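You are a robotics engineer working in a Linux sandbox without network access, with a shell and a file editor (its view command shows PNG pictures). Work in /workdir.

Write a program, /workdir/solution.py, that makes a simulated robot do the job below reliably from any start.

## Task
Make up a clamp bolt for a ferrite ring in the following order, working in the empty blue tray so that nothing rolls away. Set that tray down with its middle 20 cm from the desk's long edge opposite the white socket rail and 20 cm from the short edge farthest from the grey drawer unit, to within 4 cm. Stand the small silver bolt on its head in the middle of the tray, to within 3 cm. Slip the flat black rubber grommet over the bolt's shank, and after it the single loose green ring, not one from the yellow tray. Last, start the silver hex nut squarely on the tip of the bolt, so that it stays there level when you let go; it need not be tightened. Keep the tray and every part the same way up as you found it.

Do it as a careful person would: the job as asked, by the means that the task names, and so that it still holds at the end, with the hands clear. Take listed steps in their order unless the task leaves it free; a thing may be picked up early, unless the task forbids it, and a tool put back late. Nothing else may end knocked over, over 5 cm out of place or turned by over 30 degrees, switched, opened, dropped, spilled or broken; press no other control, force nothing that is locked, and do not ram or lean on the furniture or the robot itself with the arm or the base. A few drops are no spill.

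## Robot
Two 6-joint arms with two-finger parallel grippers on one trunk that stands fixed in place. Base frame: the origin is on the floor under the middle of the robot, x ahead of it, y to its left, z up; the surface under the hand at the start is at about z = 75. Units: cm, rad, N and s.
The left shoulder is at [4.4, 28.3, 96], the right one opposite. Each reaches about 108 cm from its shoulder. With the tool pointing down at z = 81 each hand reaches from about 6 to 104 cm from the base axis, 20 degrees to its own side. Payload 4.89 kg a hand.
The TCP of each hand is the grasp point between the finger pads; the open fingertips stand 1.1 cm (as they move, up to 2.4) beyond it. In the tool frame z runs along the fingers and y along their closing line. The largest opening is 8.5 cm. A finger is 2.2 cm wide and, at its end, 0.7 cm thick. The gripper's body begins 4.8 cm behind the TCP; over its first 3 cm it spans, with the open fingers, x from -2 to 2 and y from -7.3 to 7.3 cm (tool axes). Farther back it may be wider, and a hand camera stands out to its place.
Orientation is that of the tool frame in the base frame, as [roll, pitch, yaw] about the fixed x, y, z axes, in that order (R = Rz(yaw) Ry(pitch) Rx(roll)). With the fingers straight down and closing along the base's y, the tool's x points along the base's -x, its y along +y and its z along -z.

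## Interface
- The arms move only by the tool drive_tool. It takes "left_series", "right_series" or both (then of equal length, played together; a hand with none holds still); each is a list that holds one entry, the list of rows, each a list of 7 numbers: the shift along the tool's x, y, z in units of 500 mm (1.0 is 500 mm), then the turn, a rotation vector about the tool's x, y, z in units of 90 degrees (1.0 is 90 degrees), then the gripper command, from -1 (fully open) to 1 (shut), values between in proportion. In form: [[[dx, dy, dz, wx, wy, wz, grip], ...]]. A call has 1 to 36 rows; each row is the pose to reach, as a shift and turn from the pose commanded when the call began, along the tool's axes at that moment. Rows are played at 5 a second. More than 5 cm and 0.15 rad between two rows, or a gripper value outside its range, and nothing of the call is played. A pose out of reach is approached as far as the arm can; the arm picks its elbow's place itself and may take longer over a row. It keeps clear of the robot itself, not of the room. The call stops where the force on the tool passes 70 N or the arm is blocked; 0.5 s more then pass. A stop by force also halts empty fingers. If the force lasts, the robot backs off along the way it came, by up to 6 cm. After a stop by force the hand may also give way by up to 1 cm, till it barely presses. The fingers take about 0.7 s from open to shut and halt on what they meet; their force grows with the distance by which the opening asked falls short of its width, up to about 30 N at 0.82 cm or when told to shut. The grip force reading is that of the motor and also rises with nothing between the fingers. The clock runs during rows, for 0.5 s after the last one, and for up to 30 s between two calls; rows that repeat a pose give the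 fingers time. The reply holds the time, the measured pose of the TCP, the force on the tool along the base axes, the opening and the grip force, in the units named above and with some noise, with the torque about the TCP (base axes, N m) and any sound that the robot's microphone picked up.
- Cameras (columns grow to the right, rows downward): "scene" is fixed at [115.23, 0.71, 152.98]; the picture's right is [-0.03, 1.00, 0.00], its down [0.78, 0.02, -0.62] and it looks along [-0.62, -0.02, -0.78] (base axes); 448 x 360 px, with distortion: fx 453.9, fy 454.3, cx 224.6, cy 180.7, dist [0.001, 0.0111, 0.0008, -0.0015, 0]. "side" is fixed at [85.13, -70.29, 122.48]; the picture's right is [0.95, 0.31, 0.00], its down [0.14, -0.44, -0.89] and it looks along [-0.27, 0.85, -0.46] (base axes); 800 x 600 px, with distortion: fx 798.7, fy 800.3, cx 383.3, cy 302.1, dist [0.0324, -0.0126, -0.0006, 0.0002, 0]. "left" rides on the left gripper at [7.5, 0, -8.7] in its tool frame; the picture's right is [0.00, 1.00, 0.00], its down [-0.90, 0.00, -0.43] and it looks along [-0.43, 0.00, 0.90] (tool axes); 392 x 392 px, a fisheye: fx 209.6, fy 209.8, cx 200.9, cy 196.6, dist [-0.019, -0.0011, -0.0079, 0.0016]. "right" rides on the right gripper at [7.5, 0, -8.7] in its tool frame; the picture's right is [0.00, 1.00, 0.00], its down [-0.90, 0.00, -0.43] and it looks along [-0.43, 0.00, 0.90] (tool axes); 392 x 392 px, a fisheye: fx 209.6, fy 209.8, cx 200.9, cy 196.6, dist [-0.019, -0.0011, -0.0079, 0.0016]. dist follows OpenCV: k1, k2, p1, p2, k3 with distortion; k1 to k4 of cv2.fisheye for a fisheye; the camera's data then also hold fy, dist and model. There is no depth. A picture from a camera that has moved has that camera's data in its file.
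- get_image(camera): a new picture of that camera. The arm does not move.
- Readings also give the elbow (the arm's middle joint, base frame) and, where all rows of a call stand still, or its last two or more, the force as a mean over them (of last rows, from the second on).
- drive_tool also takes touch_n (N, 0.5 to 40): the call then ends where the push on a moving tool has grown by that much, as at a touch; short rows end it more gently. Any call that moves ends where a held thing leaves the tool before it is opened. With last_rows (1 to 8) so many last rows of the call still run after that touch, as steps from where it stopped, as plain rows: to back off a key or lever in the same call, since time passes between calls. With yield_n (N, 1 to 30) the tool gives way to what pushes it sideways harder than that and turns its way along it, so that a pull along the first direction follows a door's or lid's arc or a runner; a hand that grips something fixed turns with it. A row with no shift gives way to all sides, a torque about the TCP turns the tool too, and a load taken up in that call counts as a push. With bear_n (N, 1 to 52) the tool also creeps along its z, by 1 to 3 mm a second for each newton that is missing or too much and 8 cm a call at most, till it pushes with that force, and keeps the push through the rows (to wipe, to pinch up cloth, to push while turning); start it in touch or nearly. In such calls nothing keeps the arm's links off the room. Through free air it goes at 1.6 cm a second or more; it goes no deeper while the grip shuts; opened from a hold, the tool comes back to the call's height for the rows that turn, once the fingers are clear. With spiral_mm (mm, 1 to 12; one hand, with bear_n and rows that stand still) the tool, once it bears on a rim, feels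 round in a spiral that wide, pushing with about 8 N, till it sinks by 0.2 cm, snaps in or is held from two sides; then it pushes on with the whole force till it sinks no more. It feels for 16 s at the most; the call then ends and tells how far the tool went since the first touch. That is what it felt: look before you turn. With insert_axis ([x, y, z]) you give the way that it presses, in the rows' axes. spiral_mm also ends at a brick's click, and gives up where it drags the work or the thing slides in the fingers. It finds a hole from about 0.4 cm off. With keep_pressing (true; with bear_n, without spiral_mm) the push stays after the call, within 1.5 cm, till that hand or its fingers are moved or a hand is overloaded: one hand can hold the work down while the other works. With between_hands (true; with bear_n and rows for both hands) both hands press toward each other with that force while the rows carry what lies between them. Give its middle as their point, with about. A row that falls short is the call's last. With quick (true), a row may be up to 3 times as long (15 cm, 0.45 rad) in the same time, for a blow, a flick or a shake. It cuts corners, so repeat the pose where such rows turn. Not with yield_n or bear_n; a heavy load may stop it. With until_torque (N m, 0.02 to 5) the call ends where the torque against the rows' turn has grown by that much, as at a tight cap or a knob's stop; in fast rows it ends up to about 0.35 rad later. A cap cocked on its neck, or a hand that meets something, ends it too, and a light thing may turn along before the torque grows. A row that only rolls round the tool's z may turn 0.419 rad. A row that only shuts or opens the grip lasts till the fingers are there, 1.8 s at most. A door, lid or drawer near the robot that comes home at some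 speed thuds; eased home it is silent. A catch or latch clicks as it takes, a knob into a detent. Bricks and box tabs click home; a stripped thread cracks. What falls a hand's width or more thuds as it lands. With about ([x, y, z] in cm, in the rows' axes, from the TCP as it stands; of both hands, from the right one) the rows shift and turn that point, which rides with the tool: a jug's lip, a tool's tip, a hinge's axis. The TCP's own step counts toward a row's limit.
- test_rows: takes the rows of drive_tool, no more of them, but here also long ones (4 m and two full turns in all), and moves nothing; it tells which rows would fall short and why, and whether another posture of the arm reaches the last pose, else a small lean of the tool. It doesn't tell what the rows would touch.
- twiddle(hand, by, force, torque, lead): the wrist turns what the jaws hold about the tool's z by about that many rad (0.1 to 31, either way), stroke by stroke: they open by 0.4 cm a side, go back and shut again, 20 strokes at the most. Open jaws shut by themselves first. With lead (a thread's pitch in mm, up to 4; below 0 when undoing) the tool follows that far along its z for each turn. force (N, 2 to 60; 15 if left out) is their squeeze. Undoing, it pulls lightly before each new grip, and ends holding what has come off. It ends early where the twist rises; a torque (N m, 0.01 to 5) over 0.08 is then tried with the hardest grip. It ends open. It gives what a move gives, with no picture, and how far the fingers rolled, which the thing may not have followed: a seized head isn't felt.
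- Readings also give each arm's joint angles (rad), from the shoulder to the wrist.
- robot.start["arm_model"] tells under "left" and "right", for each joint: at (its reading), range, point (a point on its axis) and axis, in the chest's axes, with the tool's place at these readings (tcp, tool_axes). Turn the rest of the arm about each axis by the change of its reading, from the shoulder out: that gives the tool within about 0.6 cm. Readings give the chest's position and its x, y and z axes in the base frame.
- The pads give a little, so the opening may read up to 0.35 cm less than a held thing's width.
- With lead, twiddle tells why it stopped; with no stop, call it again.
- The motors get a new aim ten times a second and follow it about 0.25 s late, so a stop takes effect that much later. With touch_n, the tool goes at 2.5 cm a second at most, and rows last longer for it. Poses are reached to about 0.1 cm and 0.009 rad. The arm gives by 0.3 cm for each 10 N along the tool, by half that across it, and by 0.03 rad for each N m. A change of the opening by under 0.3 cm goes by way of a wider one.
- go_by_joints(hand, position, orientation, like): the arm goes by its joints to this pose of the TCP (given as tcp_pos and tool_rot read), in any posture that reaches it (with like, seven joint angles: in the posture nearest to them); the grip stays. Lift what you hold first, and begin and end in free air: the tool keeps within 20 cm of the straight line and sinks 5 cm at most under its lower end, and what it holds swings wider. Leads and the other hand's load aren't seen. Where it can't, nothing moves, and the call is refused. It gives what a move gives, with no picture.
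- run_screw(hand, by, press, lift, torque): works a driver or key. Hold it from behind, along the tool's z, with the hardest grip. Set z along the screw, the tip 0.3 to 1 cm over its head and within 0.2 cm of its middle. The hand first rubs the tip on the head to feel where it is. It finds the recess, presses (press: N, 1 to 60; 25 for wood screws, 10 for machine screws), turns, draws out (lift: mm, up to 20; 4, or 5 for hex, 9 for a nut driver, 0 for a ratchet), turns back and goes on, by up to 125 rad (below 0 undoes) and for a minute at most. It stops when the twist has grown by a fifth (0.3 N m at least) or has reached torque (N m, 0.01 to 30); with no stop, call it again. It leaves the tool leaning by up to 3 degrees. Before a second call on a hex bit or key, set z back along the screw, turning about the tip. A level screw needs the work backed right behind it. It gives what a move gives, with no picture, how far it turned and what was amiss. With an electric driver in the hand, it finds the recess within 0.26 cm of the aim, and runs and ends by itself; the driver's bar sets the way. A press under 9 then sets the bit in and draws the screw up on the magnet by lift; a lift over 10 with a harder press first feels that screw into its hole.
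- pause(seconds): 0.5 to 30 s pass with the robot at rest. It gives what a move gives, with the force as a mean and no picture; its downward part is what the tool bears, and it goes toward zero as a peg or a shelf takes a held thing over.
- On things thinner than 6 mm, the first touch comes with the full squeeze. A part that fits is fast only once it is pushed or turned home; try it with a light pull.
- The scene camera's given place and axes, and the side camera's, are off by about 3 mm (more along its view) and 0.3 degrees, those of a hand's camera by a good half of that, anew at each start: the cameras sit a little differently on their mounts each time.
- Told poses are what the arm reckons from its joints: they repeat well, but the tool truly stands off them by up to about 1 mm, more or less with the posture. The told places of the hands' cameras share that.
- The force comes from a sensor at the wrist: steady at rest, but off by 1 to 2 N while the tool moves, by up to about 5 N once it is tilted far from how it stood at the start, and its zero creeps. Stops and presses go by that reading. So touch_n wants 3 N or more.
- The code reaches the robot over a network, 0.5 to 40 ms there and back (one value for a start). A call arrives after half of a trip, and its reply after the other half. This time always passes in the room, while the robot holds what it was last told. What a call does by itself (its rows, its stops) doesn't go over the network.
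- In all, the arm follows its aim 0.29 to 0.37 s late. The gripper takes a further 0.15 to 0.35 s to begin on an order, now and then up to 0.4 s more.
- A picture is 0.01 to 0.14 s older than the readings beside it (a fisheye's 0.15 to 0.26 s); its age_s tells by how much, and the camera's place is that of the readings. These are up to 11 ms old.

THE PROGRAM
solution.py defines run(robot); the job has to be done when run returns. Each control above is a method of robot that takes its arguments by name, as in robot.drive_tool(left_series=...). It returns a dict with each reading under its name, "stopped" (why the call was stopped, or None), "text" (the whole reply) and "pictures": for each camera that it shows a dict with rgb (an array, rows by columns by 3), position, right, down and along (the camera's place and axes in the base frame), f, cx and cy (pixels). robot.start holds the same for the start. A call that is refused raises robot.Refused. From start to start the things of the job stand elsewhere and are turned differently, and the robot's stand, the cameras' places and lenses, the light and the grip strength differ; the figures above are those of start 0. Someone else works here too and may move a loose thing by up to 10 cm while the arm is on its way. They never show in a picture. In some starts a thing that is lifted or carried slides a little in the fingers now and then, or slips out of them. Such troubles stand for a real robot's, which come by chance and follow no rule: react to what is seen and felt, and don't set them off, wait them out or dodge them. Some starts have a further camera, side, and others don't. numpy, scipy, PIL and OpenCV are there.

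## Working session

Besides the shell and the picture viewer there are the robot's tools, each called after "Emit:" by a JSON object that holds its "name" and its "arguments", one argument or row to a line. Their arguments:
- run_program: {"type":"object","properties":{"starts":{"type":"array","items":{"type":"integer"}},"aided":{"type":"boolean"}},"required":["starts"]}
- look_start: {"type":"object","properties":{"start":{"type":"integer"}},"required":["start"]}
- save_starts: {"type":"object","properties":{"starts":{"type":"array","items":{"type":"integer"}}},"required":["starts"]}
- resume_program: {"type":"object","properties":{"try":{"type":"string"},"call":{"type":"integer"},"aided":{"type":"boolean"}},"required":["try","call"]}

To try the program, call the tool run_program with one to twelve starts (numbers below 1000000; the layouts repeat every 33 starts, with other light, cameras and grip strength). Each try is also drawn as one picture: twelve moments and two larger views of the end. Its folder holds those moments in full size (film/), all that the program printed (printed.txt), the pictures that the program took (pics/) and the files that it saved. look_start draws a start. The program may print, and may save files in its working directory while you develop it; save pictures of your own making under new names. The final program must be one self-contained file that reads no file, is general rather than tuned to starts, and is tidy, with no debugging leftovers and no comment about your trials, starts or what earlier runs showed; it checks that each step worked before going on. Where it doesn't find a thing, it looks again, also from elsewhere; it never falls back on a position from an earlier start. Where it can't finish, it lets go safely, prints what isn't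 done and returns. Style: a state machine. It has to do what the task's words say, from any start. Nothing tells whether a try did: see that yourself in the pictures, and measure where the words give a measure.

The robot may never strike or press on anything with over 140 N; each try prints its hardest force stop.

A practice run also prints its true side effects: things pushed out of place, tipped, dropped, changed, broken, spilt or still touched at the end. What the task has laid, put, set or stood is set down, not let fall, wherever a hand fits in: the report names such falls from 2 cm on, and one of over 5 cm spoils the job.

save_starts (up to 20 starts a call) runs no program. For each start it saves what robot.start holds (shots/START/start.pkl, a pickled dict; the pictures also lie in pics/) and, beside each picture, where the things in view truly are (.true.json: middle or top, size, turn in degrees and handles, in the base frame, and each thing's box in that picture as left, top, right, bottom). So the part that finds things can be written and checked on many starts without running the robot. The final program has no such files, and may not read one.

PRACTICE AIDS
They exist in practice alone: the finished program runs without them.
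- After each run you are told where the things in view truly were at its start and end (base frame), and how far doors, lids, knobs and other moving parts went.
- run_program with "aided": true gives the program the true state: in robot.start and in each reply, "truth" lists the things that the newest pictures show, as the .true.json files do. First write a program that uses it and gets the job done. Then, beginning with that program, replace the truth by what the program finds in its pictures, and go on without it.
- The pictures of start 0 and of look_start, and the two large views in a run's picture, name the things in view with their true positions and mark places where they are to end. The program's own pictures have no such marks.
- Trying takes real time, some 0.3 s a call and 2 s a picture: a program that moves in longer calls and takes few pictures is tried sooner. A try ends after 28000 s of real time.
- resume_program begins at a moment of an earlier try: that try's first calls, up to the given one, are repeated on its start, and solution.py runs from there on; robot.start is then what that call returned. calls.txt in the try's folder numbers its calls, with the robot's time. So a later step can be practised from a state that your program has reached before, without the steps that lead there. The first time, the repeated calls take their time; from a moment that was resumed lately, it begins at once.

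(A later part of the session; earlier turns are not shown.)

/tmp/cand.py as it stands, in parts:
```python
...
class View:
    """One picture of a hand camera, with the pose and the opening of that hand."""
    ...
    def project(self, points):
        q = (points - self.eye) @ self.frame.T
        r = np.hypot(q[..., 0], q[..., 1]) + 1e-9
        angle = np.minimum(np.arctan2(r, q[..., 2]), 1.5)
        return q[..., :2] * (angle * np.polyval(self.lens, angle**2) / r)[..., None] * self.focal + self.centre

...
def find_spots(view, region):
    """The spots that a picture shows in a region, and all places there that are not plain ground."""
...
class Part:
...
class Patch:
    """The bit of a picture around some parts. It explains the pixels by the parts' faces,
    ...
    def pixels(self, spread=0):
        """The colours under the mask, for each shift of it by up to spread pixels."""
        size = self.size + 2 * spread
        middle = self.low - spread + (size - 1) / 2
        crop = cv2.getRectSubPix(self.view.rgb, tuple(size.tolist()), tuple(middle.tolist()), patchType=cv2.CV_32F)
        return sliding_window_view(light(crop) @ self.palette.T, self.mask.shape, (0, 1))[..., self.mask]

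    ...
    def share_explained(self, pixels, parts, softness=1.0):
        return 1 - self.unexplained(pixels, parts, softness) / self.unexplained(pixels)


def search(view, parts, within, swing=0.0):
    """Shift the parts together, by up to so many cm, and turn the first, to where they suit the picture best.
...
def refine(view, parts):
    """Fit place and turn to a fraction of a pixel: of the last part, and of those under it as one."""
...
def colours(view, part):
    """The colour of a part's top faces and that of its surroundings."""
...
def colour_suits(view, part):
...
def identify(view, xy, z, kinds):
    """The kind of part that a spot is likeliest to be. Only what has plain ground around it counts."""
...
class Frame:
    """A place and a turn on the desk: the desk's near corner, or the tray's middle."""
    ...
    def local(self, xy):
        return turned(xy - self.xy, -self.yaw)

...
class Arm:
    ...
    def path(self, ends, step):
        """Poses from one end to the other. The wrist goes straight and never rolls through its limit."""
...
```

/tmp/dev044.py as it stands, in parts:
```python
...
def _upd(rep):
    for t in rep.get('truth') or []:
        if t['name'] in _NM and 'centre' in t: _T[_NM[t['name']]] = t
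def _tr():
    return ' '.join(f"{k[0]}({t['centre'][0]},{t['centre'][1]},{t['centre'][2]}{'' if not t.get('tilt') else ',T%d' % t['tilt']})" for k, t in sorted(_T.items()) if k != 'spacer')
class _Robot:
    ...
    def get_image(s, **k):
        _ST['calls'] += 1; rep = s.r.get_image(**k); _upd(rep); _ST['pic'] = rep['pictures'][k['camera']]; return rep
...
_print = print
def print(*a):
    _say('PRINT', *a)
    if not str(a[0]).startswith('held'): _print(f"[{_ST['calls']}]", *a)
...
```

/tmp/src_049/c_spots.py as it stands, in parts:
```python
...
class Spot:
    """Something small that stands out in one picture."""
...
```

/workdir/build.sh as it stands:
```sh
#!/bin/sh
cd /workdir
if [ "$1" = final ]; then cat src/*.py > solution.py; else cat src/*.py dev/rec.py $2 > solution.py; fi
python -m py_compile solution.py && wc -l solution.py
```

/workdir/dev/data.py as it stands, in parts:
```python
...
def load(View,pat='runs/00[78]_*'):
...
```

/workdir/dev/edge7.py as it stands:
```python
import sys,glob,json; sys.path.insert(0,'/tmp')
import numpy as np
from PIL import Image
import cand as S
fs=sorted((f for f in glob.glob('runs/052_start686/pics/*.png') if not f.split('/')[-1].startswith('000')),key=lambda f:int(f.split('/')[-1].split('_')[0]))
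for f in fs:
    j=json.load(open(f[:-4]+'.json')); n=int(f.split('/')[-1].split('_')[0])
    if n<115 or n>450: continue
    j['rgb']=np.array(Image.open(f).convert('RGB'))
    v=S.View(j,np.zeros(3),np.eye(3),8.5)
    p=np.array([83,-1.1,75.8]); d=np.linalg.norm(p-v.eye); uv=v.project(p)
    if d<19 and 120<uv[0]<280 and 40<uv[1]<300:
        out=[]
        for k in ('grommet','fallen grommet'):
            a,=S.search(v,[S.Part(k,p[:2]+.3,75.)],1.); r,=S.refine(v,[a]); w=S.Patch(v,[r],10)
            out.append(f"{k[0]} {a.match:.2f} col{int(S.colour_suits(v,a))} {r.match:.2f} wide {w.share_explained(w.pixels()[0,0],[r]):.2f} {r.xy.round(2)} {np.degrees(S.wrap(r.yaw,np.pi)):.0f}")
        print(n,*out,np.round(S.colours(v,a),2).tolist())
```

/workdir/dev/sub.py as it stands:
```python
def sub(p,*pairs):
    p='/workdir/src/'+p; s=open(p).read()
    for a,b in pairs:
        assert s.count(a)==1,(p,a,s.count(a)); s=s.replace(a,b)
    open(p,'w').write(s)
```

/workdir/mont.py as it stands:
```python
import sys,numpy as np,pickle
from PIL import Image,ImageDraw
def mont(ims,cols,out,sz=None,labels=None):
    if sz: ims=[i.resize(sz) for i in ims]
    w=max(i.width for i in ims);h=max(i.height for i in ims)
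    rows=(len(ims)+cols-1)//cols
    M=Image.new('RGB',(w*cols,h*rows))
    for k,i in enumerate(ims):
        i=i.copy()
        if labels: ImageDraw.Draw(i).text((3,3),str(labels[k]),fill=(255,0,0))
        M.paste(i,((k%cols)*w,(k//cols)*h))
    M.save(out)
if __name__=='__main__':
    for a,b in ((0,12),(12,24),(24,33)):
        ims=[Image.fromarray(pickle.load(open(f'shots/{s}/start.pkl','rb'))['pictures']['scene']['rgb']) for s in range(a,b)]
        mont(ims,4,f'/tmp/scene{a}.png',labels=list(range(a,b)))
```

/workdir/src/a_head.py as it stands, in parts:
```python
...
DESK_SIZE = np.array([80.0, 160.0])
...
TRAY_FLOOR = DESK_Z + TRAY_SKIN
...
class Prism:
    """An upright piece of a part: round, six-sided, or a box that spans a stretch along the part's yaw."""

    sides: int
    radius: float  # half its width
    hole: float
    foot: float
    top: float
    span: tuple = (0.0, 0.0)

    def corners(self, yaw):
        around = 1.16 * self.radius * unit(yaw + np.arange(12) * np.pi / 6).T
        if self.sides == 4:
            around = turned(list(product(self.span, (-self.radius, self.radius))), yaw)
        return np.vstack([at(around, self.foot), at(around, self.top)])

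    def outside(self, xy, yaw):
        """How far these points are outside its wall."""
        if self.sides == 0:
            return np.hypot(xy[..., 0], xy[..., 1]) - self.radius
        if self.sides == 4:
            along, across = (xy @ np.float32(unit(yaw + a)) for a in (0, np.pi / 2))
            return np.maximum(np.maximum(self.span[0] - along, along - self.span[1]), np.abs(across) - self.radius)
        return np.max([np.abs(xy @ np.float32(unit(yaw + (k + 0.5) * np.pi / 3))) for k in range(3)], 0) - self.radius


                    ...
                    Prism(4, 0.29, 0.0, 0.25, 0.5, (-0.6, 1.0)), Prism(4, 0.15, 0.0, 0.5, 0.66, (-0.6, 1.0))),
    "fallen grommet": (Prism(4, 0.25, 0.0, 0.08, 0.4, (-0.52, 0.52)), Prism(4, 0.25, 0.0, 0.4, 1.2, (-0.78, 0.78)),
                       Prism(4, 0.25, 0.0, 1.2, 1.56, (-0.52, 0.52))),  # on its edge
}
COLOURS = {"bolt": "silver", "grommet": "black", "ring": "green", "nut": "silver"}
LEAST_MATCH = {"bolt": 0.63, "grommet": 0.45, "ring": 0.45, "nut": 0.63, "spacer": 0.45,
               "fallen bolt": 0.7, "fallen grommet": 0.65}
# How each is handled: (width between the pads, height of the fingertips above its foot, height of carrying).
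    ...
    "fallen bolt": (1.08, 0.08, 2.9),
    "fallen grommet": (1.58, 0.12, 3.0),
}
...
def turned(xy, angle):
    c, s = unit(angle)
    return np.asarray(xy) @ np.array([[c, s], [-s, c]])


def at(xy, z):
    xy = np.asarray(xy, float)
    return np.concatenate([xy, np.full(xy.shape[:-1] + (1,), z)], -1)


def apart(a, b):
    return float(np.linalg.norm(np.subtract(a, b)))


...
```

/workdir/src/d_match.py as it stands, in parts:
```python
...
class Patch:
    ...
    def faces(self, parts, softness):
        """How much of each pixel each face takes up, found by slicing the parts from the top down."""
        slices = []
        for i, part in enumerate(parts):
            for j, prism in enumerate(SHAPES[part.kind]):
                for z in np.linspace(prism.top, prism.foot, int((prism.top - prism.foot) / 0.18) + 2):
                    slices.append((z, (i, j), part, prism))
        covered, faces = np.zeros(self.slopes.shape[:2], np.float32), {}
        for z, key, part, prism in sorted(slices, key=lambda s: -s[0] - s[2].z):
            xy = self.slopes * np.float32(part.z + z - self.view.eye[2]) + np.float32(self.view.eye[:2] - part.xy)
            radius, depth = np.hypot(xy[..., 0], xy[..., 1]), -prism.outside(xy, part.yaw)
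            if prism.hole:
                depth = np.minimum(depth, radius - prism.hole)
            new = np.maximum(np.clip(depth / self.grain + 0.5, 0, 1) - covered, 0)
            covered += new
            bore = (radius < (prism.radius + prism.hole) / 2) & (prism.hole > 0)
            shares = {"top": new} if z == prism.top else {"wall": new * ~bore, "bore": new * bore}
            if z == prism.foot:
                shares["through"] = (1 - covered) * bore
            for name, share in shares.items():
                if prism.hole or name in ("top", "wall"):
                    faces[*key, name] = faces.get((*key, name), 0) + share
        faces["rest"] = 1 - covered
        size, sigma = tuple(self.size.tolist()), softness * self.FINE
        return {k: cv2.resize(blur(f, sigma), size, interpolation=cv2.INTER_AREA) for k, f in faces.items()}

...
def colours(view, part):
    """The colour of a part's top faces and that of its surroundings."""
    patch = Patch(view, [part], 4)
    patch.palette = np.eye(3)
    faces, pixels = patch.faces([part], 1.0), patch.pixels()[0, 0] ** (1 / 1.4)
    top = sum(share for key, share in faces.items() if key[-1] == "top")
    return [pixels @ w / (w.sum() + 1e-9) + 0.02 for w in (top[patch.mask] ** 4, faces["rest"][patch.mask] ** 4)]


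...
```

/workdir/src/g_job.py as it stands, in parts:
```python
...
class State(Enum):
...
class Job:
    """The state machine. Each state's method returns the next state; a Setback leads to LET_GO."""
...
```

```bash
cd /workdir && python - <<'E'
import sys; sys.path.insert(0,'dev')
from sub import sub
sub('a_head.py',
('''    span: tuple = (0.0, 0.0)
''','''    span: tuple = (0.0, 0.0)
    dull: bool = False  # its faces can't be told from each other, or from those of the part's other pieces
'''),
('''    "fallen grommet": (Prism(4, 0.25, 0.0, 0.08, 0.4, (-0.52, 0.52)), Prism(4, 0.25, 0.0, 0.4, 1.2, (-0.78, 0.78)),
                       Prism(4, 0.25, 0.0, 1.2, 1.56, (-0.52, 0.52))),  # on its edge
''','''    "fallen grommet": tuple(Prism(4, 0.25, 0.0, 0.8 - rise, 0.8 + rise, (-half, half), dull=True)  # on its edge
                            for rise, half in ((0.3, 0.78), (0.58, 0.62), (0.78, 0.35))),
'''))
sub('d_match.py',
('''slices.append((z, (i, j), part, prism))''','''slices.append((z, (i, 0 if prism.dull else j), part, prism))'''),
('''            shares = {"top": new} if z == prism.top else {''','''            shares = {"top": new} if z == prism.top or prism.dull else {'''))
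E
cat src/*.py > /tmp/cand.py; awk 'length>120' src/*.py; OMP_NUM_THREADS=1 OPENBLAS_NUM_THREADS=1 python dev/edge7.py
```

```text
129 g 0.57 col0 0.66 wide 0.69 [82.65 -0.74] 0 f 0.69 col1 0.53 wide 0.75 [83.03 -0.92] 34 [[0.15, 0.13, 0.11], [0.47, 0.32, 0.2]]
131 g 0.47 col0 0.65 wide 0.56 [82.83 -0.96] 0 f 0.60 col0 0.87 wide 0.52 [83.02 -1.29] 36 [[0.37, 0.3, 0.25], [0.47, 0.38, 0.3]]
169 g 0.44 col0 0.53 wide 0.44 [82.78 -1.78] 0 f 0.56 col0 0.80 wide 0.57 [82.73 -0.98] 32 [[0.35, 0.27, 0.2], [0.44, 0.32, 0.23]]
171 g 0.60 col0 0.75 wide 0.59 [83.37 -1.22] 0 f 0.50 col0 0.92 wide 0.70 [82.85 -1.32] 33 [[0.44, 0.4, 0.36], [0.55, 0.5, 0.45]]
212 g 0.47 col0 0.48 wide 0.55 [82.26 -0.6 ] 0 f 0.53 col0 0.67 wide 0.49 [82.71 -0.71] 60 [[0.37, 0.26, 0.18], [0.47, 0.32, 0.21]]
214 g 0.47 col0 0.56 wide 0.50 [83.52 -0.8 ] 0 f 0.48 col0 0.68 wide 0.47 [83.12 -1.14] 31 [[0.31, 0.23, 0.16], [0.42, 0.31, 0.22]]
244 g 0.61 col0 0.64 wide 0.56 [82.55 -1.26] 0 f 0.64 col1 0.77 wide 0.71 [82.88 -1.03] 32 [[0.13, 0.12, 0.11], [0.69, 0.63, 0.58]]
279 g 0.50 col0 0.56 wide 0.64 [82.86 -0.91] 0 f 0.42 col0 0.74 wide 0.70 [83.03 -1.22] 31 [[0.35, 0.25, 0.17], [0.45, 0.32, 0.22]]
291 g 0.50 col0 0.65 wide 0.57 [82.35 -1.36] 0 f 0.54 col0 0.58 wide 0.47 [82.87 -1.31] 37 [[0.29, 0.25, 0.21], [0.4, 0.33, 0.27]]
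321 g 0.52 col0 0.62 wide 0.54 [82.4  -0.53] 0 f 0.57 col0 0.83 wide 0.43 [82.79 -0.89] 34 [[0.36, 0.3, 0.24], [0.49, 0.4, 0.31]]
323 g 0.43 col0 0.56 wide 0.53 [82.7 -0.7] 0 f 0.43 col0 0.58 wide 0.31 [82.58 -0.93] 7 [[0.29, 0.21, 0.16], [0.36, 0.26, 0.18]]
325 g 0.46 col0 0.65 wide 0.57 [82.82 -0.95] 0 f 0.58 col0 0.87 wide 0.53 [83.02 -1.3 ] 36 [[0.34, 0.28, 0.23], [0.45, 0.36, 0.28]]
350 g 0.57 col0 0.65 wide 0.69 [82.66 -0.74] 0 f 0.67 col1 0.53 wide 0.73 [83.03 -0.93] 34 [[0.14, 0.12, 0.1], [0.44, 0.3, 0.19]]
384 g 0.60 col0 0.62 wide 0.58 [83.34 -1.22] 0 f 0.49 col0 0.94 wide 0.59 [83.  -0.9] 33 [[0.42, 0.38, 0.34], [0.56, 0.5, 0.44]]
417 g 0.48 col0 0.50 wide 0.59 [82.49 -0.43] 0 f 0.55 col0 0.70 wide 0.50 [82.7  -0.71] 59 [[0.33, 0.24, 0.16], [0.42, 0.29, 0.19]]
422 g 0.47 col0 0.49 wide 0.41 [82.83 -1.32] 0 f 0.44 col0 0.65 wide 0.46 [83.15 -1.15] 31 [[0.31, 0.23, 0.16], [0.41, 0.3, 0.21]]
445 g 0.51 col0 0.63 wide 0.64 [82.54 -0.59] 0 f 0.44 col0 0.70 wide 0.45 [82.66 -0.97] 32 [[0.29, 0.22, 0.17], [0.41, 0.3, 0.22]]
```

```bash
cd /workdir && cat > dev/edge8.py <<'E'
import sys,glob,json; sys.path.insert(0,'/tmp'); sys.path.insert(0,'/workdir')
import numpy as np, cv2
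from PIL import Image
from mont import mont
import cand as S
ims=[];lab=[]
for n in (129,131,169,171,212,214,244,279,291,321,323,325):
    f=glob.glob(f'runs/052_start686/pics/{n}_*.png')[0]
    j=json.load(open(f[:-4]+'.json')); j['rgb']=np.array(Image.open(f).convert('RGB'))
    v=S.View(j,np.zeros(3),np.eye(3),8.5)
    p=np.array([83,-1.1,75.8]); uv=np.int32(v.project(p))
    a,=S.search(v,[S.Part('fallen grommet',p[:2]+.3,75.)],1.); r,=S.refine(v,[a])
    im=cv2.resize(j['rgb'][uv[1]-25:uv[1]+25,uv[0]-25:uv[0]+25],None,fx=5,fy=5,interpolation=cv2.INTER_CUBIC)
    for q,c in ((a,(255,0,0)),(S.Part('fallen grommet',p[:2],75.,np.radians(33)),(0,255,0))):
        cv2.polylines(im,[cv2.convexHull(np.int32((v.project(q.corners)-uv+25.5)*5))],True,c)
    ims.append(Image.fromarray(im)); lab.append(f'{n} {a.match:.2f} {r.match:.2f}')
mont(ims,6,'/tmp/v.png',labels=lab)
E
OMP_NUM_THREADS=1 OPENBLAS_NUM_THREADS=1 python dev/edge8.py
```

```text
(no output)
```

View /tmp/v.png

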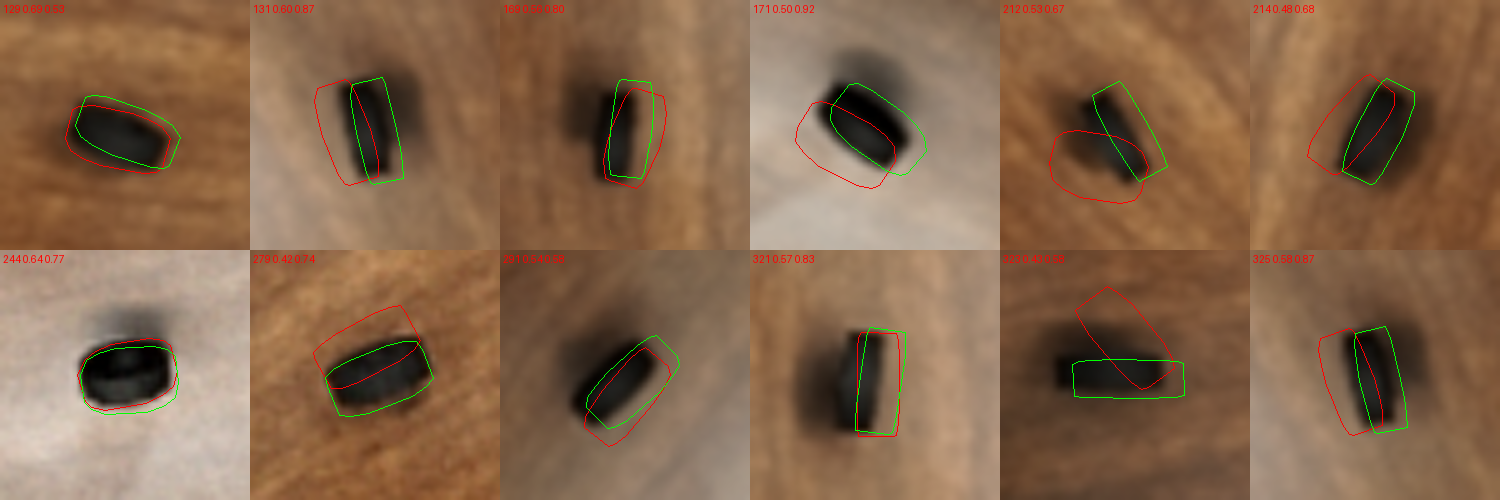

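```bash
cd /workdir && python - <<'E'
import sys; sys.path.insert(0,'dev')
from sub import sub
sub('d_match.py',
('''            shares = {"top": new} if z == prism.top or prism.dull else {"wall": new * ~bore, "bore": new * bore}
''','''            shares = {"top": new} if z == prism.top else {"wall": new * ~bore, "bore": new * bore}
'''),
('''            for name, share in shares.items():
                if prism.hole or name in ("top", "wall"):''','''            for name, share in ({"dull": new} if prism.dull else shares).items():
                if prism.hole or name not in ("bore", "through"):'''),
('''if key[-1] == "top")''','''if key[-1] in ("top", "dull"))'''))
E
cat src/*.py > /tmp/cand.py; awk 'length>120' src/*.py; OMP_NUM_THREADS=1 OPENBLAS_NUM_THREADS=1 python dev/edge7.py | sed 's/ g .* f / /'
```

```text
129 0.67 col1 0.50 wide 0.74 [83.03 -0.92] 34 [[0.15, 0.13, 0.11], [0.47, 0.32, 0.2]]
131 0.59 col1 0.62 wide 0.50 [83.01 -1.28] 34 [[0.16, 0.14, 0.12], [0.47, 0.38, 0.3]]
169 0.51 col1 0.53 wide 0.55 [82.73 -0.95] 32 [[0.13, 0.11, 0.09], [0.41, 0.3, 0.21]]
171 0.64 col1 0.73 wide 0.68 [82.83 -1.29] 34 [[0.12, 0.11, 0.1], [0.6, 0.54, 0.48]]
212 0.50 col1 0.45 wide 0.52 [82.9  -0.85] 32 [[0.17, 0.15, 0.12], [0.45, 0.31, 0.2]]
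214 0.35 col1 0.53 wide 0.45 [83.12 -1.14] 31 [[0.15, 0.13, 0.11], [0.39, 0.27, 0.18]]
244 0.58 col1 0.74 wide 0.70 [82.88 -1.02] 32 [[0.13, 0.12, 0.11], [0.69, 0.63, 0.58]]
279 0.52 col1 0.49 wide 0.70 [83.03 -1.21] 32 [[0.16, 0.14, 0.12], [0.49, 0.33, 0.22]]
291 0.63 col1 0.74 wide 0.62 [82.7  -1.03] 32 [[0.11, 0.1, 0.08], [0.39, 0.32, 0.26]]
321 0.42 col1 0.70 wide 0.40 [82.78 -0.88] 33 [[0.18, 0.16, 0.14], [0.46, 0.36, 0.28]]
323 0.30 col1 0.54 wide 0.32 [82.69 -1.18] 32 [[0.12, 0.11, 0.1], [0.31, 0.23, 0.17]]
325 0.56 col1 0.59 wide 0.51 [83.   -1.29] 34 [[0.15, 0.13, 0.11], [0.45, 0.35, 0.28]]
350 0.64 col1 0.50 wide 0.73 [83.03 -0.92] 35 [[0.14, 0.12, 0.1], [0.44, 0.3, 0.19]]
384 0.51 col1 0.77 wide 0.54 [82.99 -0.87] 32 [[0.13, 0.13, 0.11], [0.57, 0.51, 0.45]]
417 0.51 col1 0.47 wide 0.51 [82.87 -0.86] 32 [[0.16, 0.13, 0.11], [0.42, 0.28, 0.19]]
422 0.38 col1 0.47 wide 0.45 [83.14 -1.15] 32 [[0.14, 0.13, 0.11], [0.39, 0.27, 0.18]]
445 0.34 col1 0.64 wide 0.44 [82.66 -0.97] 32 [[0.16, 0.14, 0.12], [0.41, 0.29, 0.21]]
```

```bash
cd /workdir && sed -i 's/"fallen grommet": 0.65}/"fallen grommet": 0.45}/' src/a_head.py && cat src/*.py > /tmp/cand.py && cat > dev/edge9.py <<'E'
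import sys,glob,json; sys.path.insert(0,'/tmp')
import numpy as np
from PIL import Image
import cand as S
S.LEAST_MATCH['fallen grommet']=0
for run,c,g in (('052_start686',(116.7,17.7),(83,-1.1)),('052_start687',(120.2,21.2),(75.3,28.6)),('052_start689',(123.7,24.8),(90.2,-11.4)),('052_start690',(120.2,21.2),(80.2,3.3)),('052_start691',(120.2,21.2),(76.6,9.0)),('049_start677',(127.3,21.2),(84.3,14.9))):
    corner=S.Frame(np.array(c)-S.turned(S.DESK_SIZE/2,-np.pi/4),-np.pi/4); n=0; out=[]
    on=lambda xy: np.all((corner.local(xy)>0)&(corner.local(xy)<S.DESK_SIZE),-1)
    for f in sorted(glob.glob(f'runs/{run}/pics/*.png')):
        if f.split('/')[-1].startswith('000'): continue
        j=json.load(open(f[:-4]+'.json')); j['rgb']=np.array(Image.open(f).convert('RGB'))
        if j['position'][2]>95: continue
        v=S.View(j,np.array(j['position'])-[0,0,100],np.eye(3),8.5); v.shows=lambda p,v=v: (np.abs(v.project(p)-[196,160]).max(-1)<110)
        for s in S.find_spots(v,on)[0]:
            if s.colour=='black' and np.abs(v.project(S.at(s.xy,75.4))-[196,160]).max()<80:
                if run.endswith('686') and S.apart(s.xy,g)<2: continue
                n+=1; b=S.identify(v,s.xy,75.,['fallen grommet'])
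                if b and b.match>.3:
                    a=S.identify(v,s.xy,75.,['spacer','grommet','ring','nut'])
                    out.append(f"{b.xy.round(0)}{b.match:.2f}{'/'+a.kind[0]+'%.2f'%a.match if a else '!'}")
    print(run,n,*out,flush=True)
E
OMP_NUM_THREADS=1 OPENBLAS_NUM_THREADS=1 timeout 550 python dev/edge9.py
```

```text
052_start686 143 [ 97. -51.]0.35! [100. -47.]0.33! [ 94. -44.]0.31! [ 59. -20.]0.30! [ 96. -46.]0.31! [ 95. -43.]0.36! [ 98. -52.]0.31! [ 97. -51.]0.32!
052_start687 34 [71. -4.]0.38! [ 93. -17.]0.34! [75. 29.]0.46/g0.80 [73. 23.]0.48/g0.87 [70. -8.]0.37! [61. -4.]0.46/g0.90 [ 64. -10.]0.34! [ 64. -21.]0.39!
052_start689 70 [76.  6.]0.36! [ 64. -20.]0.32! [ 88. -18.]0.34! [ 89. -25.]0.35! [ 68. -17.]0.34! [73. -3.]0.37! [ 74. -10.]0.31! [ 90. -12.]0.50/g0.92 [ 86. -35.]0.40! [70. -0.]0.34! [ 84. -31.]0.31! [ 84. -21.]0.31! [ 60. -14.]0.40!
052_start690 56 [89. 19.]0.32! [84.  8.]0.30! [91. 10.]0.32! [80.  3.]0.48/g0.45 [80.  1.]0.39! [80.  3.]0.80/g0.80 [ 64. -16.]0.30! [80.  3.]0.37/g0.70 [ 74. -16.]0.38! [ 82. -32.]0.32!
052_start691 47 [ 80. -26.]0.42! [ 80. -16.]0.37! [85.  5.]0.35! [76.  9.]0.42/g0.81 [59. -7.]0.35/g0.95 [59. -7.]0.46/g0.97 [68. -3.]0.48! [ 75. -12.]0.34! [ 75. -12.]0.35! [73. -9.]0.36!
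049_start677 58 [110. -12.]0.32! [88.  6.]0.39! [84. 15.]0.44/g0.88 [ 82. -14.]0.40! [74. -9.]0.45/g0.83 [74. -9.]0.30/g0.91 [ 81. -16.]0.40! [ 79. -36.]0.37!
```

```bash
cd /workdir && sed -i 's/"fallen grommet": 0.45}/"fallen grommet": 0.5}/' src/a_head.py && sed -n 82,94p runs/052_start686/calls.txt | tr '\n' ';' && cat > dev/x70.py <<'E'
# resume after a slip of the grommet: the job's knowledge is set up from the truth
def _setup(self):
    rb=self.arms[0].robot
    rep=rb.r.get_image(camera='scene'); _upd(rep)
    c=[np.array(t['top'][:2]) for t in rep['truth'] if t['name']=='desk top'][0]
    def tr(k): return np.array(_T[k]['centre'][:2])
    self.corner=Frame(c-turned(DESK_SIZE/2,-np.pi/4),-np.pi/4)
    self.tray_leads=[(160,tr('tray'))]; self.axis=tr('bolt'); self.stack=[Part('bolt',self.axis,TRAY_FLOOR)]
    self.mishaps=[tr('grommet')+[-3,0]]
    self.spots=[Spot(tr(k)+.3,COLOURS[k],1.) for k in ('grommet','ring','nut') if k in _T]
    return State.INSPECT
Job.find_desk=_setup
_pit=Job.put_in_tray
def _pit2(self,*a,**k):
    _pit(self,*a,**k); _print('put',_tr())
Job.put_in_tray=_pit2
E
./build.sh dev dev/x70.py
```

```text
82 198.1 s get_image;83 199.6 s drive_tool;84 206.8 s drive_tool;85 208.2 s drive_tool;86 209.7 s drive_tool;87 215.6 s drive_tool;88 218.4 s drive_tool;89 220.2 s drive_tool;90 222.7 s drive_tool;91 224.8 s drive_tool;92 227.7 s drive_tool;93 227.7 s get_image;94 231.8 s drive_tool;1530 solution.py
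```

Emit:
{"name": "resume_program", "arguments": {
  "try": "052_start686",
  "call": 92,
  "aided": true
}}

```text
start 686: the program ran to its end; ended at 228 s after 0 calls; force stops 0; side effects: none; picture: runs/053_start686/film.png
truly, at the start (base frame, cm): blue board tray middle [63.5, 12.2, 76.1], turned 46.0 degrees; desk top top [116.7, 17.7, 75.0], turned -135.0 degrees; M6 bolt middle [76.3, 3.6, 76.0], turned -128.0 degrees; blue board tray top [63.5, 12.2, 75.2], turned 46.0 degrees; rubber grommet middle [89.2, 1.5, 75.2], turned -102.0 degrees; green ferrite ring middle [86.3, -16.7, 75.5], turned -3.0 degrees; M6 nut middle [84.2, -34.6, 75.2], turned -95.0 degrees; green plug middle [80.0, -38.9, 75.3], turned -98.0 degrees; gate transformer board middle [80.3, -47.9, 76.4], turned 40.0 degrees; transformer wire middle [82.1, -43.1, 75.3]; transformer wire middle [82.3, -43.0, 75.3]; blue plug middle [79.7, -52.3, 76.0], turned -131.0 degrees; driver board middle [87.3, -38.5, 76.0], turned 47.0 degrees; red pulse box middle [86.0, -52.7, 76.1], turned 45.0 degrees; power bridge board middle [91.9, -44.1, 77.8], turned 45.0 degrees; 4A gate lead plug middle [91.6, -35.3, 75.3], turned -155.0 degrees
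truly, at the end (base frame, cm): blue board tray middle [60.0, -10.8, 76.1], turned -4.0 degrees; desk top top [116.7, 17.7, 75.0], turned -135.0 degrees; M6 bolt middle [59.8, -11.0, 76.2], turned -145.0 degrees; blue board tray top [60.0, -10.8, 75.2], turned -4.0 degrees; rubber grommet middle [83.0, -1.1, 75.8], turned -147.0 degrees; green ferrite ring middle [86.3, -16.7, 75.5], turned -3.0 degrees; M6 nut middle [84.2, -34.6, 75.2], turned -95.0 degrees; brass spacer middle [84.2, -9.1, 75.5], turned -135.0 degrees; green plug middle [80.0, -38.9, 75.3], turned -98.0 degrees; transformer wire middle [82.1, -43.1, 75.3]; driver board middle [87.3, -38.5, 76.0], turned 47.0 degrees; transformer wire middle [82.3, -43.0, 75.3]; 4A gate lead plug middle [91.6, -35.3, 75.3], turned -155.0 degrees; gate transformer board middle [80.3, -47.9, 76.4], turned 40.0 degrees; supply lead plug middle [94.4, -0.4, 75.3], turned -135.0 degrees; driver power lead middle [96.4, -26.8, 75.2]
truly, parts that move: bench supply voltage knob turns from 0 (shut) to 270 (open) degrees: 0 at the start, 0 to 0 on the way, 0 at the end; bench supply current limit knob turns from 0 (shut) to 270 (open) degrees: 135 at the start, 135 to 135 on the way, 135 at the end; bench supply power button slides from 0 (shut) to 2 (open) mm: -0 at the start, -0 to -0 on the way, -0 at the end; yellow-ringed fibre plug's bayonet sleeve turns from 90 (shut) to 0 (open) degrees: 0 at the start, 0 to 0 on the way, 0 at the end
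Traceback (most recent call last):
  File "solution.py", line 1510, in run
    try: _run(_Robot(robot))
         ~~~~^^^^^^^^^^^^^^^
  File "solution.py", line 1427, in run
    Job(robot).run()
    ~~~^^^^^^^
  File "solution.py", line 1501, in _jinit
    def _jinit(self, r): _ji(self, r); _ST['job'] = self
                         ~~~^^^^^^^^^
  File "solution.py", line 913, in __init__
    self.arms = [Arm(robot, "right"), Arm(robot, "left")]
                 ~~~^^^^^^^^^^^^^^^^
  File "solution.py", line 674, in __init__
    self.camera = self.in_hand(robot.start["pictures"][name]["position"])
                               ~~~~~~~~~~~~~~~~~~~~~~~^^^^^^
KeyError: 'right'

b(59.8,-11.0,76.2) g(83.0,-1.1,75.8,T90) n(84.2,-34.6,75.2) r(86.3,-16.7,75.5) t(60.0,-10.8,76.1) calls 0 pics 0 cpu 0
```

```bash
cd /workdir && cat >> dev/x70.py <<'E'
_run3=run
def run(robot):
    robot.start['pictures']={n:robot.get_image(camera=n)['pictures'][n] for n in ('left','right')}
    _run3(robot)
E
./build.sh dev dev/x70.py
```

```text
1534 solution.py
```

Emit:
{"name": "resume_program", "arguments": {
  "try": "052_start686",
  "call": 92,
  "aided": true
}}

```text
start 686: the program ran to its end; ended at 228 s after 3 calls; force stops 0; side effects: none; picture: runs/054_start686/film.png
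truly, at the start (base frame, cm): blue board tray middle [63.5, 12.2, 76.1], turned 46.0 degrees; desk top top [116.7, 17.7, 75.0], turned -135.0 degrees; M6 bolt middle [76.3, 3.6, 76.0], turned -128.0 degrees; blue board tray top [63.5, 12.2, 75.2], turned 46.0 degrees; rubber grommet middle [89.2, 1.5, 75.2], turned -102.0 degrees; green ferrite ring middle [86.3, -16.7, 75.5], turned -3.0 degrees; M6 nut middle [84.2, -34.6, 75.2], turned -95.0 degrees; green plug middle [80.0, -38.9, 75.3], turned -98.0 degrees; gate transformer board middle [80.3, -47.9, 76.4], turned 40.0 degrees; transformer wire middle [82.1, -43.1, 75.3]; transformer wire middle [82.3, -43.0, 75.3]; blue plug middle [79.7, -52.3, 76.0], turned -131.0 degrees; driver board middle [87.3, -38.5, 76.0], turned 47.0 degrees; red pulse box middle [86.0, -52.7, 76.1], turned 45.0 degrees; power bridge board middle [91.9, -44.1, 77.8], turned 45.0 degrees; 4A gate lead plug middle [91.6, -35.3, 75.3], turned -155.0 degrees
truly, at the end (base frame, cm): blue board tray middle [60.0, -10.8, 76.1], turned -4.0 degrees; M6 bolt middle [59.8, -11.0, 76.2], turned -145.0 degrees; blue board tray top [60.0, -10.8, 75.2], turned -4.0 degrees; rubber grommet middle [83.0, -1.1, 75.8], turned -147.0 degrees; green ferrite ring middle [86.3, -16.7, 75.5], turned -3.0 degrees; M6 nut middle [84.2, -34.6, 75.2], turned -95.0 degrees; brass spacer middle [84.2, -9.1, 75.5], turned -135.0 degrees; green plug middle [80.0, -38.9, 75.3], turned -98.0 degrees; transformer wire middle [82.1, -43.1, 75.3]; driver board middle [87.3, -38.5, 76.0], turned 47.0 degrees; transformer wire middle [82.3, -43.0, 75.3]; 4A gate lead plug middle [91.6, -35.3, 75.3], turned -155.0 degrees; gate transformer board middle [80.3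, -47.9, 76.4], turned 40.0 degrees; supply lead plug middle [94.4, -0.4, 75.3], turned -135.0 degrees; driver power lead middle [96.4, -26.8, 75.2]; number 4 gate lead middle [96.4, -27.1, 75.2]
Traceback (most recent call last):
  File "solution.py", line 1510, in run
    try: _run(_Robot(robot))
         ~~~~^^^^^^^^^^^^^^^
  File "solution.py", line 1427, in run
    Job(robot).run()
    ~~~~~~~~~~~~~~^^
  File "solution.py", line 952, in run
    state = handlers[state]()
  File "solution.py", line 1519, in _setup
    c=[np.array(t['top'][:2]) for t in rep['truth'] if t['name']=='desk top'][0]
      ~~~~~~~~~~~~~~~~~~~~~~~~~~~~~~~~~~~~~~~~~~~~~~~~~~~~~~~~~~~~~~~~~~~~~~~^^^
IndexError: list index out of range

b(59.8,-11.0,76.2) g(83.0,-1.1,75.8,T90) n(84.2,-34.6,75.2) r(86.3,-16.7,75.5) t(60.0,-10.8,76.1) calls 0 pics 0 cpu 0
```

```bash
cd /workdir && sed -i "s/^    c=\[np.array.*/    c=np.array([116.7,17.7])/" dev/x70.py && ./build.sh dev dev/x70.py
```

```text
1534 solution.py
```

Emit:
{"name": "resume_program", "arguments": {
  "try": "052_start686",
  "call": 92,
  "aided": true
}}

```text
start 686: the program ran to its end; ended at 1673 s after 573 calls; force stops 0; side effects: none; picture: runs/055_start686/film.png
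truly, at the start (base frame, cm): blue board tray middle [63.5, 12.2, 76.1], turned 46.0 degrees; desk top top [116.7, 17.7, 75.0], turned -135.0 degrees; M6 bolt middle [76.3, 3.6, 76.0], turned -128.0 degrees; blue board tray top [63.5, 12.2, 75.2], turned 46.0 degrees; rubber grommet middle [89.2, 1.5, 75.2], turned -102.0 degrees; green ferrite ring middle [86.3, -16.7, 75.5], turned -3.0 degrees; M6 nut middle [84.2, -34.6, 75.2], turned -95.0 degrees; green plug middle [80.0, -38.9, 75.3], turned -98.0 degrees; gate transformer board middle [80.3, -47.9, 76.4], turned 40.0 degrees; transformer wire middle [82.1, -43.1, 75.3]; transformer wire middle [82.3, -43.0, 75.3]; blue plug middle [79.7, -52.3, 76.0], turned -131.0 degrees; driver board middle [87.3, -38.5, 76.0], turned 47.0 degrees; red pulse box middle [86.0, -52.7, 76.1], turned 45.0 degrees; power bridge board middle [91.9, -44.1, 77.8], turned 45.0 degrees; 4A gate lead plug middle [91.6, -35.3, 75.3], turned -155.0 degrees
truly, at the end (base frame, cm): blue board tray middle [58.2, -11.5, 76.1], turned -62.0 degrees; desk top top [116.7, 17.7, 75.0], turned -135.0 degrees; M6 bolt middle [57.7, -11.6, 76.2], turned 158.0 degrees; blue board tray top [58.2, -11.5, 75.2], turned -62.0 degrees; rubber grommet middle [57.7, -11.6, 75.9], turned -35.0 degrees; green ferrite ring middle [57.8, -11.6, 76.6], turned -3.0 degrees; M6 nut middle [57.7, -11.6, 77.5], turned -150.0 degrees; blue plug middle [79.7, -52.3, 76.0], turned -131.0 degrees; gate transformer board middle [80.3, -47.9, 76.4], turned 40.0 degrees; green plug middle [80.0, -38.9, 75.3], turned -98.0 degrees; transformer wire middle [82.1, -43.1, 75.3]; transformer wire middle [82.3, -43.0, 75.3]
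truly, parts that move: bench supply voltage knob turns from 0 (shut) to 270 (open) degrees: 0 at the start, 0 to 0 on the way, 0 at the end; bench supply current limit knob turns from 0 (shut) to 270 (open) degrees: 135 at the start, 135 to 135 on the way, 135 at the end; bench supply power button slides from 0 (shut) to 2 (open) mm: -0 at the start, -0 to -0 on the way, -0 at the end; kit tester function knob turns from 0 (shut) to 270 (open) degrees: 0 at the start, 0 to 0 on the way, 0 at the end; yellow-ringed fibre plug's bayonet sleeve turns from 90 (shut) to 0 (open) degrees: 0 at the start, 0 to 0 on the way, 0 at the end; pulse rate knob turns from 0 (shut) to 270 (open) degrees: 0 at the start, 0 to 0 on the way, 0 at the end; pulse width knob turns from 0 (shut) to 270 (open) degrees: 0 at the start, 0 to 0 on the way, 0 at the end
put b(54.5,-10.9,76.2) g(63.2,-7.7,75.2,T180) n(84.2,-34.6,75.2) r(86.3,-16.7,75.5) t(54.6,-10.8,76.1)
put b(57.6,-11.6,76.2) g(56.3,-8.1,75.5,T180) n(84.2,-34.6,75.2) r(86.3,-16.7,75.5) t(58.1,-11.5,76.1)
[377] START_NUT: the fingers closed on 0.80 cm, not on the nut
put b(57.7,-11.6,76.2) g(57.7,-11.6,75.9,T180) n(60.0,-15.0,75.5) r(57.8,-11.6,76.6) t(58.1,-11.5,76.1)
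put b(57.7,-11.6,76.2) g(57.7,-11.6,75.9,T180) n(60.2,-15.4,75.5) r(57.8,-11.6,76.6) t(58.1,-11.5,76.1)
[489] START_NUT: the load slipped out of the fingers
put b(57.7,-11.6,76.2) g(57.7,-11.6,75.9,T180) n(60.0,-15.3,75.5) r(57.8,-11.6,76.6) t(58.2,-11.5,76.1)
b(57.7,-11.6,76.2) g(57.7,-11.6,75.9,T180) n(57.7,-11.6,77.5) r(57.8,-11.6,76.6) t(58.2,-11.5,76.1) calls 570 pics 159 cpu 145
```

```bash
cd /workdir && grep -v "^\[[0-9 ]*s\]   " runs/055_start686/trace.txt | cut -c1-190 | sed -n 1,26p; echo ...; grep -v "^\[[0-9 ]*s\]   " runs/055_start686/trace.txt | grep -n "locate\|scan\|PRINT\|SLIDE\|pick nut" | cut -c1-200 | tail -22
```

```text
[8 243s] read_stack b[ 0.01 -0.02]m0.92 par [0.02 0.28] axis [ 59.8 -11. ] bias [0. 0. 0.]
[8 243s] inspect () -> ADD_GROMMET b(59.8,-11.0,76.2) g(83.0,-1.1,75.8,T90) n(84.2,-34.6,75.2) r(86.3,-16.7,75.5) t(60.0,-10.8,76.1)
[39 309s] scan (0.0,)
[75 390s] scan (9.0,)
[78 400s] locate ('grommet',) fallen grommet [82.98 -1.12] m0.52
[83 415s] lower right -0.01 at [83.03 -1.01 77.37] F[0.6, -0.7, 1.4] h2.10 t-0.00
[86 424s] close True w1.57 gf18.3
[86 424s] pick fallen grommet right h2.10 t0.00 al0.0 turns1 -> [82.97 -1.04] b(59.8,-11.0,76.2) g(83.0,-1.1,75.8,T90) n(84.2,-34.6,75.2) r(86.3,-16.7,75.5) t(60.0,-10.8,76.1)
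[91 442s] lower right 2.83 at [63.75 -8.83 79.5 ] F[1.5, 0.1, 0.6] h1.57 t-0.95
[92 444s] SLIDE fallen grommet [-4.31  0.57 -0.28] tilt 180 w 2.56
[93 447s] mount ('grommet',) -> INSPECT b(54.5,-10.9,76.2) g(63.2,-7.7,75.2,T180) n(84.2,-34.6,75.2) r(86.3,-16.7,75.5) t(54.6,-10.8,76.1)
[95 450s] inspect () -> SET_TRAY b(54.5,-10.9,76.2) g(63.2,-7.7,75.2,T180) n(84.2,-34.6,75.2) r(86.3,-16.7,75.5) t(54.6,-10.8,76.1)
[103 469s] lower right None at [ 54.52 -16.2   78.22] F[0.6, -0.7, 0.2] h-0.04 t0.00
[104 477s] close True w0.19 gf22.7
[107 489s] lower right 0.05 at [ 53.48 -14.18  78.28] F[0.5, 0.2, 1.0] h-1.09 t-0.00
[109 494s] set_tray () -> INSPECT b(58.0,-11.5,76.5,T2) g(63.2,-7.7,75.4,T164) n(84.2,-34.6,75.2) r(86.3,-16.7,75.5) t(58.1,-11.5,76.4,T2)
[117 509s] read_stack b[-1.8  -0.64]m0.93 par [ 0.08 -0.04] axis [ 59.8 -11. ] bias [-0.04 -0.14  0.  ]
[117 509s] inspect () -> ADD_GROMMET b(58.0,-11.5,76.5,T2) g(63.2,-7.7,75.4,T164) n(84.2,-34.6,75.2) r(86.3,-16.7,75.5) t(58.1,-11.5,76.4,T2)
[151 586s] scan (0.0,)
[155 595s] locate ('grommet',) grommet [63.26 -7.57] m0.68
[161 618s] lower left 0.02 at [63.97 -7.25 77.4 ] F[0.7, -1.0, 1.0] h-2.66 t-0.00
[164 627s] close True w1.6 gf16.0
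[164 627s] pick grommet left h3.62 t0.00 al-0.6 turns1 -> [63.38 -7.5 ] b(57.9,-11.5,76.5,T3) g(63.2,-7.6,75.4,T169) n(84.2,-34.6,75.2) r(86.3,-16.7,75.5) t(58.1,-11.5,76.4,T3)
[167 642s] lower left 0.06 at [55.8  -7.64 77.81] F[1.0, -1.7, 0.6] h-0.70 t-0.00
[169 647s] mount ('grommet',) -> INSPECT b(57.6,-11.6,76.2) g(56.3,-8.1,75.5,T180) n(84.2,-34.6,75.2) r(86.3,-16.7,75.5) t(58.1,-11.5,76.1)
[178 667s] read_stack b[-0.35  0.08]m0.92 par [0.15 0.28] axis [ 58.   -11.65] bias [-0.01 -0.13  0.  ]
...
10:[92 444s] SLIDE fallen grommet [-4.31  0.57 -0.28] tilt 180 w 2.56
19:[151 586s] scan (0.0,)
20:[155 595s] locate ('grommet',) grommet [63.26 -7.57] m0.68
28:[181 675s] locate ('grommet',) grommet [56.31 -8.12] m0.86
42:[235 819s] locate ('ring',) ring [ 86.15 -16.65] m0.81
54:[324 1035s] scan (0.0,)
55:[363 1140s] scan (9.0,)
56:[369 1153s] locate ('nut',) nut [84.39 -9.21] m0.75
59:[377 1176s] PRINT START_NUT: the fingers closed on 0.80 cm, not on the nut
63:[419 1276s] scan (0.0,)
64:[423 1288s] locate ('nut',) nut [ 84.17 -34.52] m0.85
67:[431 1310s] pick nut right h5.69 t0.00 al-0.35 turns1 -> [ 84.17 -34.56] b(57.7,-11.6,76.2) g(57.7,-11.6,75.9,T180) n(84.2,-34.6,75.3) r(57.8,-11.6,76.6) t(58.1,-11.5,76.1)
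72:[447 1354s] locate ('nut',) nut [ 59.98 -15.03] m0.96
75:[455 1378s] pick nut right h2.23 t0.00 al0.0 turns1 -> [ 59.95 -15.01] b(57.7,-11.6,76.2) g(57.7,-11.6,75.9,T180) n(60.0,-15.1,75.5) r(57.8,-11.6,76.6) t(58.1,-11.5,76.1)
80:[471 1417s] locate ('nut',) nut [ 60.17 -15.35] m0.96
85:[487 1465s] pick nut right h6.50 t0.00 al0.0 turns3 -> [ 60.21 -15.43] b(57.7,-11.6,76.2) g(57.7,-11.6,75.9,T180) n(60.2,-15.4,75.5) r(57.8,-11.6,76.6) t(58.1,-11.5,76.1)
86:[489 1470s] SLIDE nut [-0.23  0.03  2.49] tilt 0 w 0.35
88:[489 1470s] PRINT START_NUT: the load slipped out of the fingers
92:[501 1503s] locate ('nut',) nut [ 58.91 -13.58] m0.93
95:[509 1525s] pick nut right h2.33 t0.00 al-0.85 turns1 -> [ 58.89 -13.53] b(57.7,-11.6,76.2) g(57.7,-11.6,75.9,T180) n(59.0,-13.6,75.5) r(57.8,-11.6,76.6) t(58.2,-11.5,76.1)
100:[525 1563s] locate ('nut',) nut [ 59.99 -15.25] m0.97
105:[541 1611s] pick nut right h6.46 t0.00 al0.0 turns3 -> [ 59.96 -15.27] b(57.7,-11.6,76.2) g(57.7,-11.6,75.9,T180) n(60.0,-15.3,75.5) r(57.8,-11.6,76.6) t(58.2,-11.5,76.1)
```

```bash
cd /workdir && sed -i 's/"fallen grommet": (1.58, 0.12, 3.0)/"fallen grommet": (1.58, 0.12, 3.7)/' src/a_head.py && cat src/*.py > /tmp/cand.py && cat > dev/nut1.py <<'E'
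import sys,pickle; sys.path.insert(0,'/tmp'); sys.path.insert(0,'/workdir')
import numpy as np, cv2
from PIL import Image
from mont import mont
import cand as S
L=pickle.load(open('runs/055_start686/log.pkl','rb')); ims=[];lab=[]
for i,e in enumerate(L):
    if 'look_closely' in e['tag'] and 265<e['call']<425:
        a=e['arm']; v=S.View(e['pic'],a['pos'],a['axes'],a['width'],a['bias'])
        for k in ('nut','spacer'):
            p=np.array(e['T'][k]['centre']); uv=v.project(p)
            if np.linalg.norm(p-v.eye)<19 and abs(uv[0]-200)<25 and 40<uv[1]<300:
                out=[]
                for kind in ('spacer','nut'):
                    s,=S.search(v,[S.Part(kind,p[:2]+.2,75.)],1.); r,=S.refine(v,[s]); w=S.Patch(v,[r],10)
                    out.append(f"{kind[0]} {s.match:.2f} col{int(S.colour_suits(v,s))} {r.match:.2f} wide {w.share_explained(w.pixels()[0,0],[r]):.2f} {(r.xy-p[:2]).round(1)} {np.round(S.colours(v,s),2).tolist()}")
                print(e['call'],k,*out,'| logged',[(f[0]['kind'],f[0]['xy'].round(1).tolist(),round(f[0]['match'],2)) for f in e['fits']])
                u=np.int32(uv); ims.append(Image.fromarray(cv2.resize(v.rgb[u[1]-30:u[1]+30,u[0]-30:u[0]+30],None,fx=4,fy=4,interpolation=cv2.INTER_CUBIC))); lab.append(f"{e['call']} {k}")
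mont(ims,6,'/tmp/v.png',labels=lab)
E
OMP_NUM_THREADS=1 OPENBLAS_NUM_THREADS=1 python dev/nut1.py
```

```text
369 spacer s 0.92 col0 0.93 wide 0.86 [-0.1  0. ] [[0.91, 0.9, 0.86], [0.76, 0.71, 0.65]] n 0.76 col1 0.83 wide 0.75 [ 0.2 -0.1] [[0.89, 0.87, 0.83], [0.75, 0.7, 0.64]] | logged [('nut', [84.4, -9.2], 0.84)]
423 nut s 0.76 col0 0.84 wide 0.70 [-0.2  0.2] [[0.97, 0.97, 0.96], [0.81, 0.76, 0.71]] n 0.88 col1 0.90 wide 0.85 [-0.   0.1] [[0.99, 0.99, 0.98], [0.79, 0.74, 0.68]] | logged [('nut', [84.2, -34.5], 0.9)]
```

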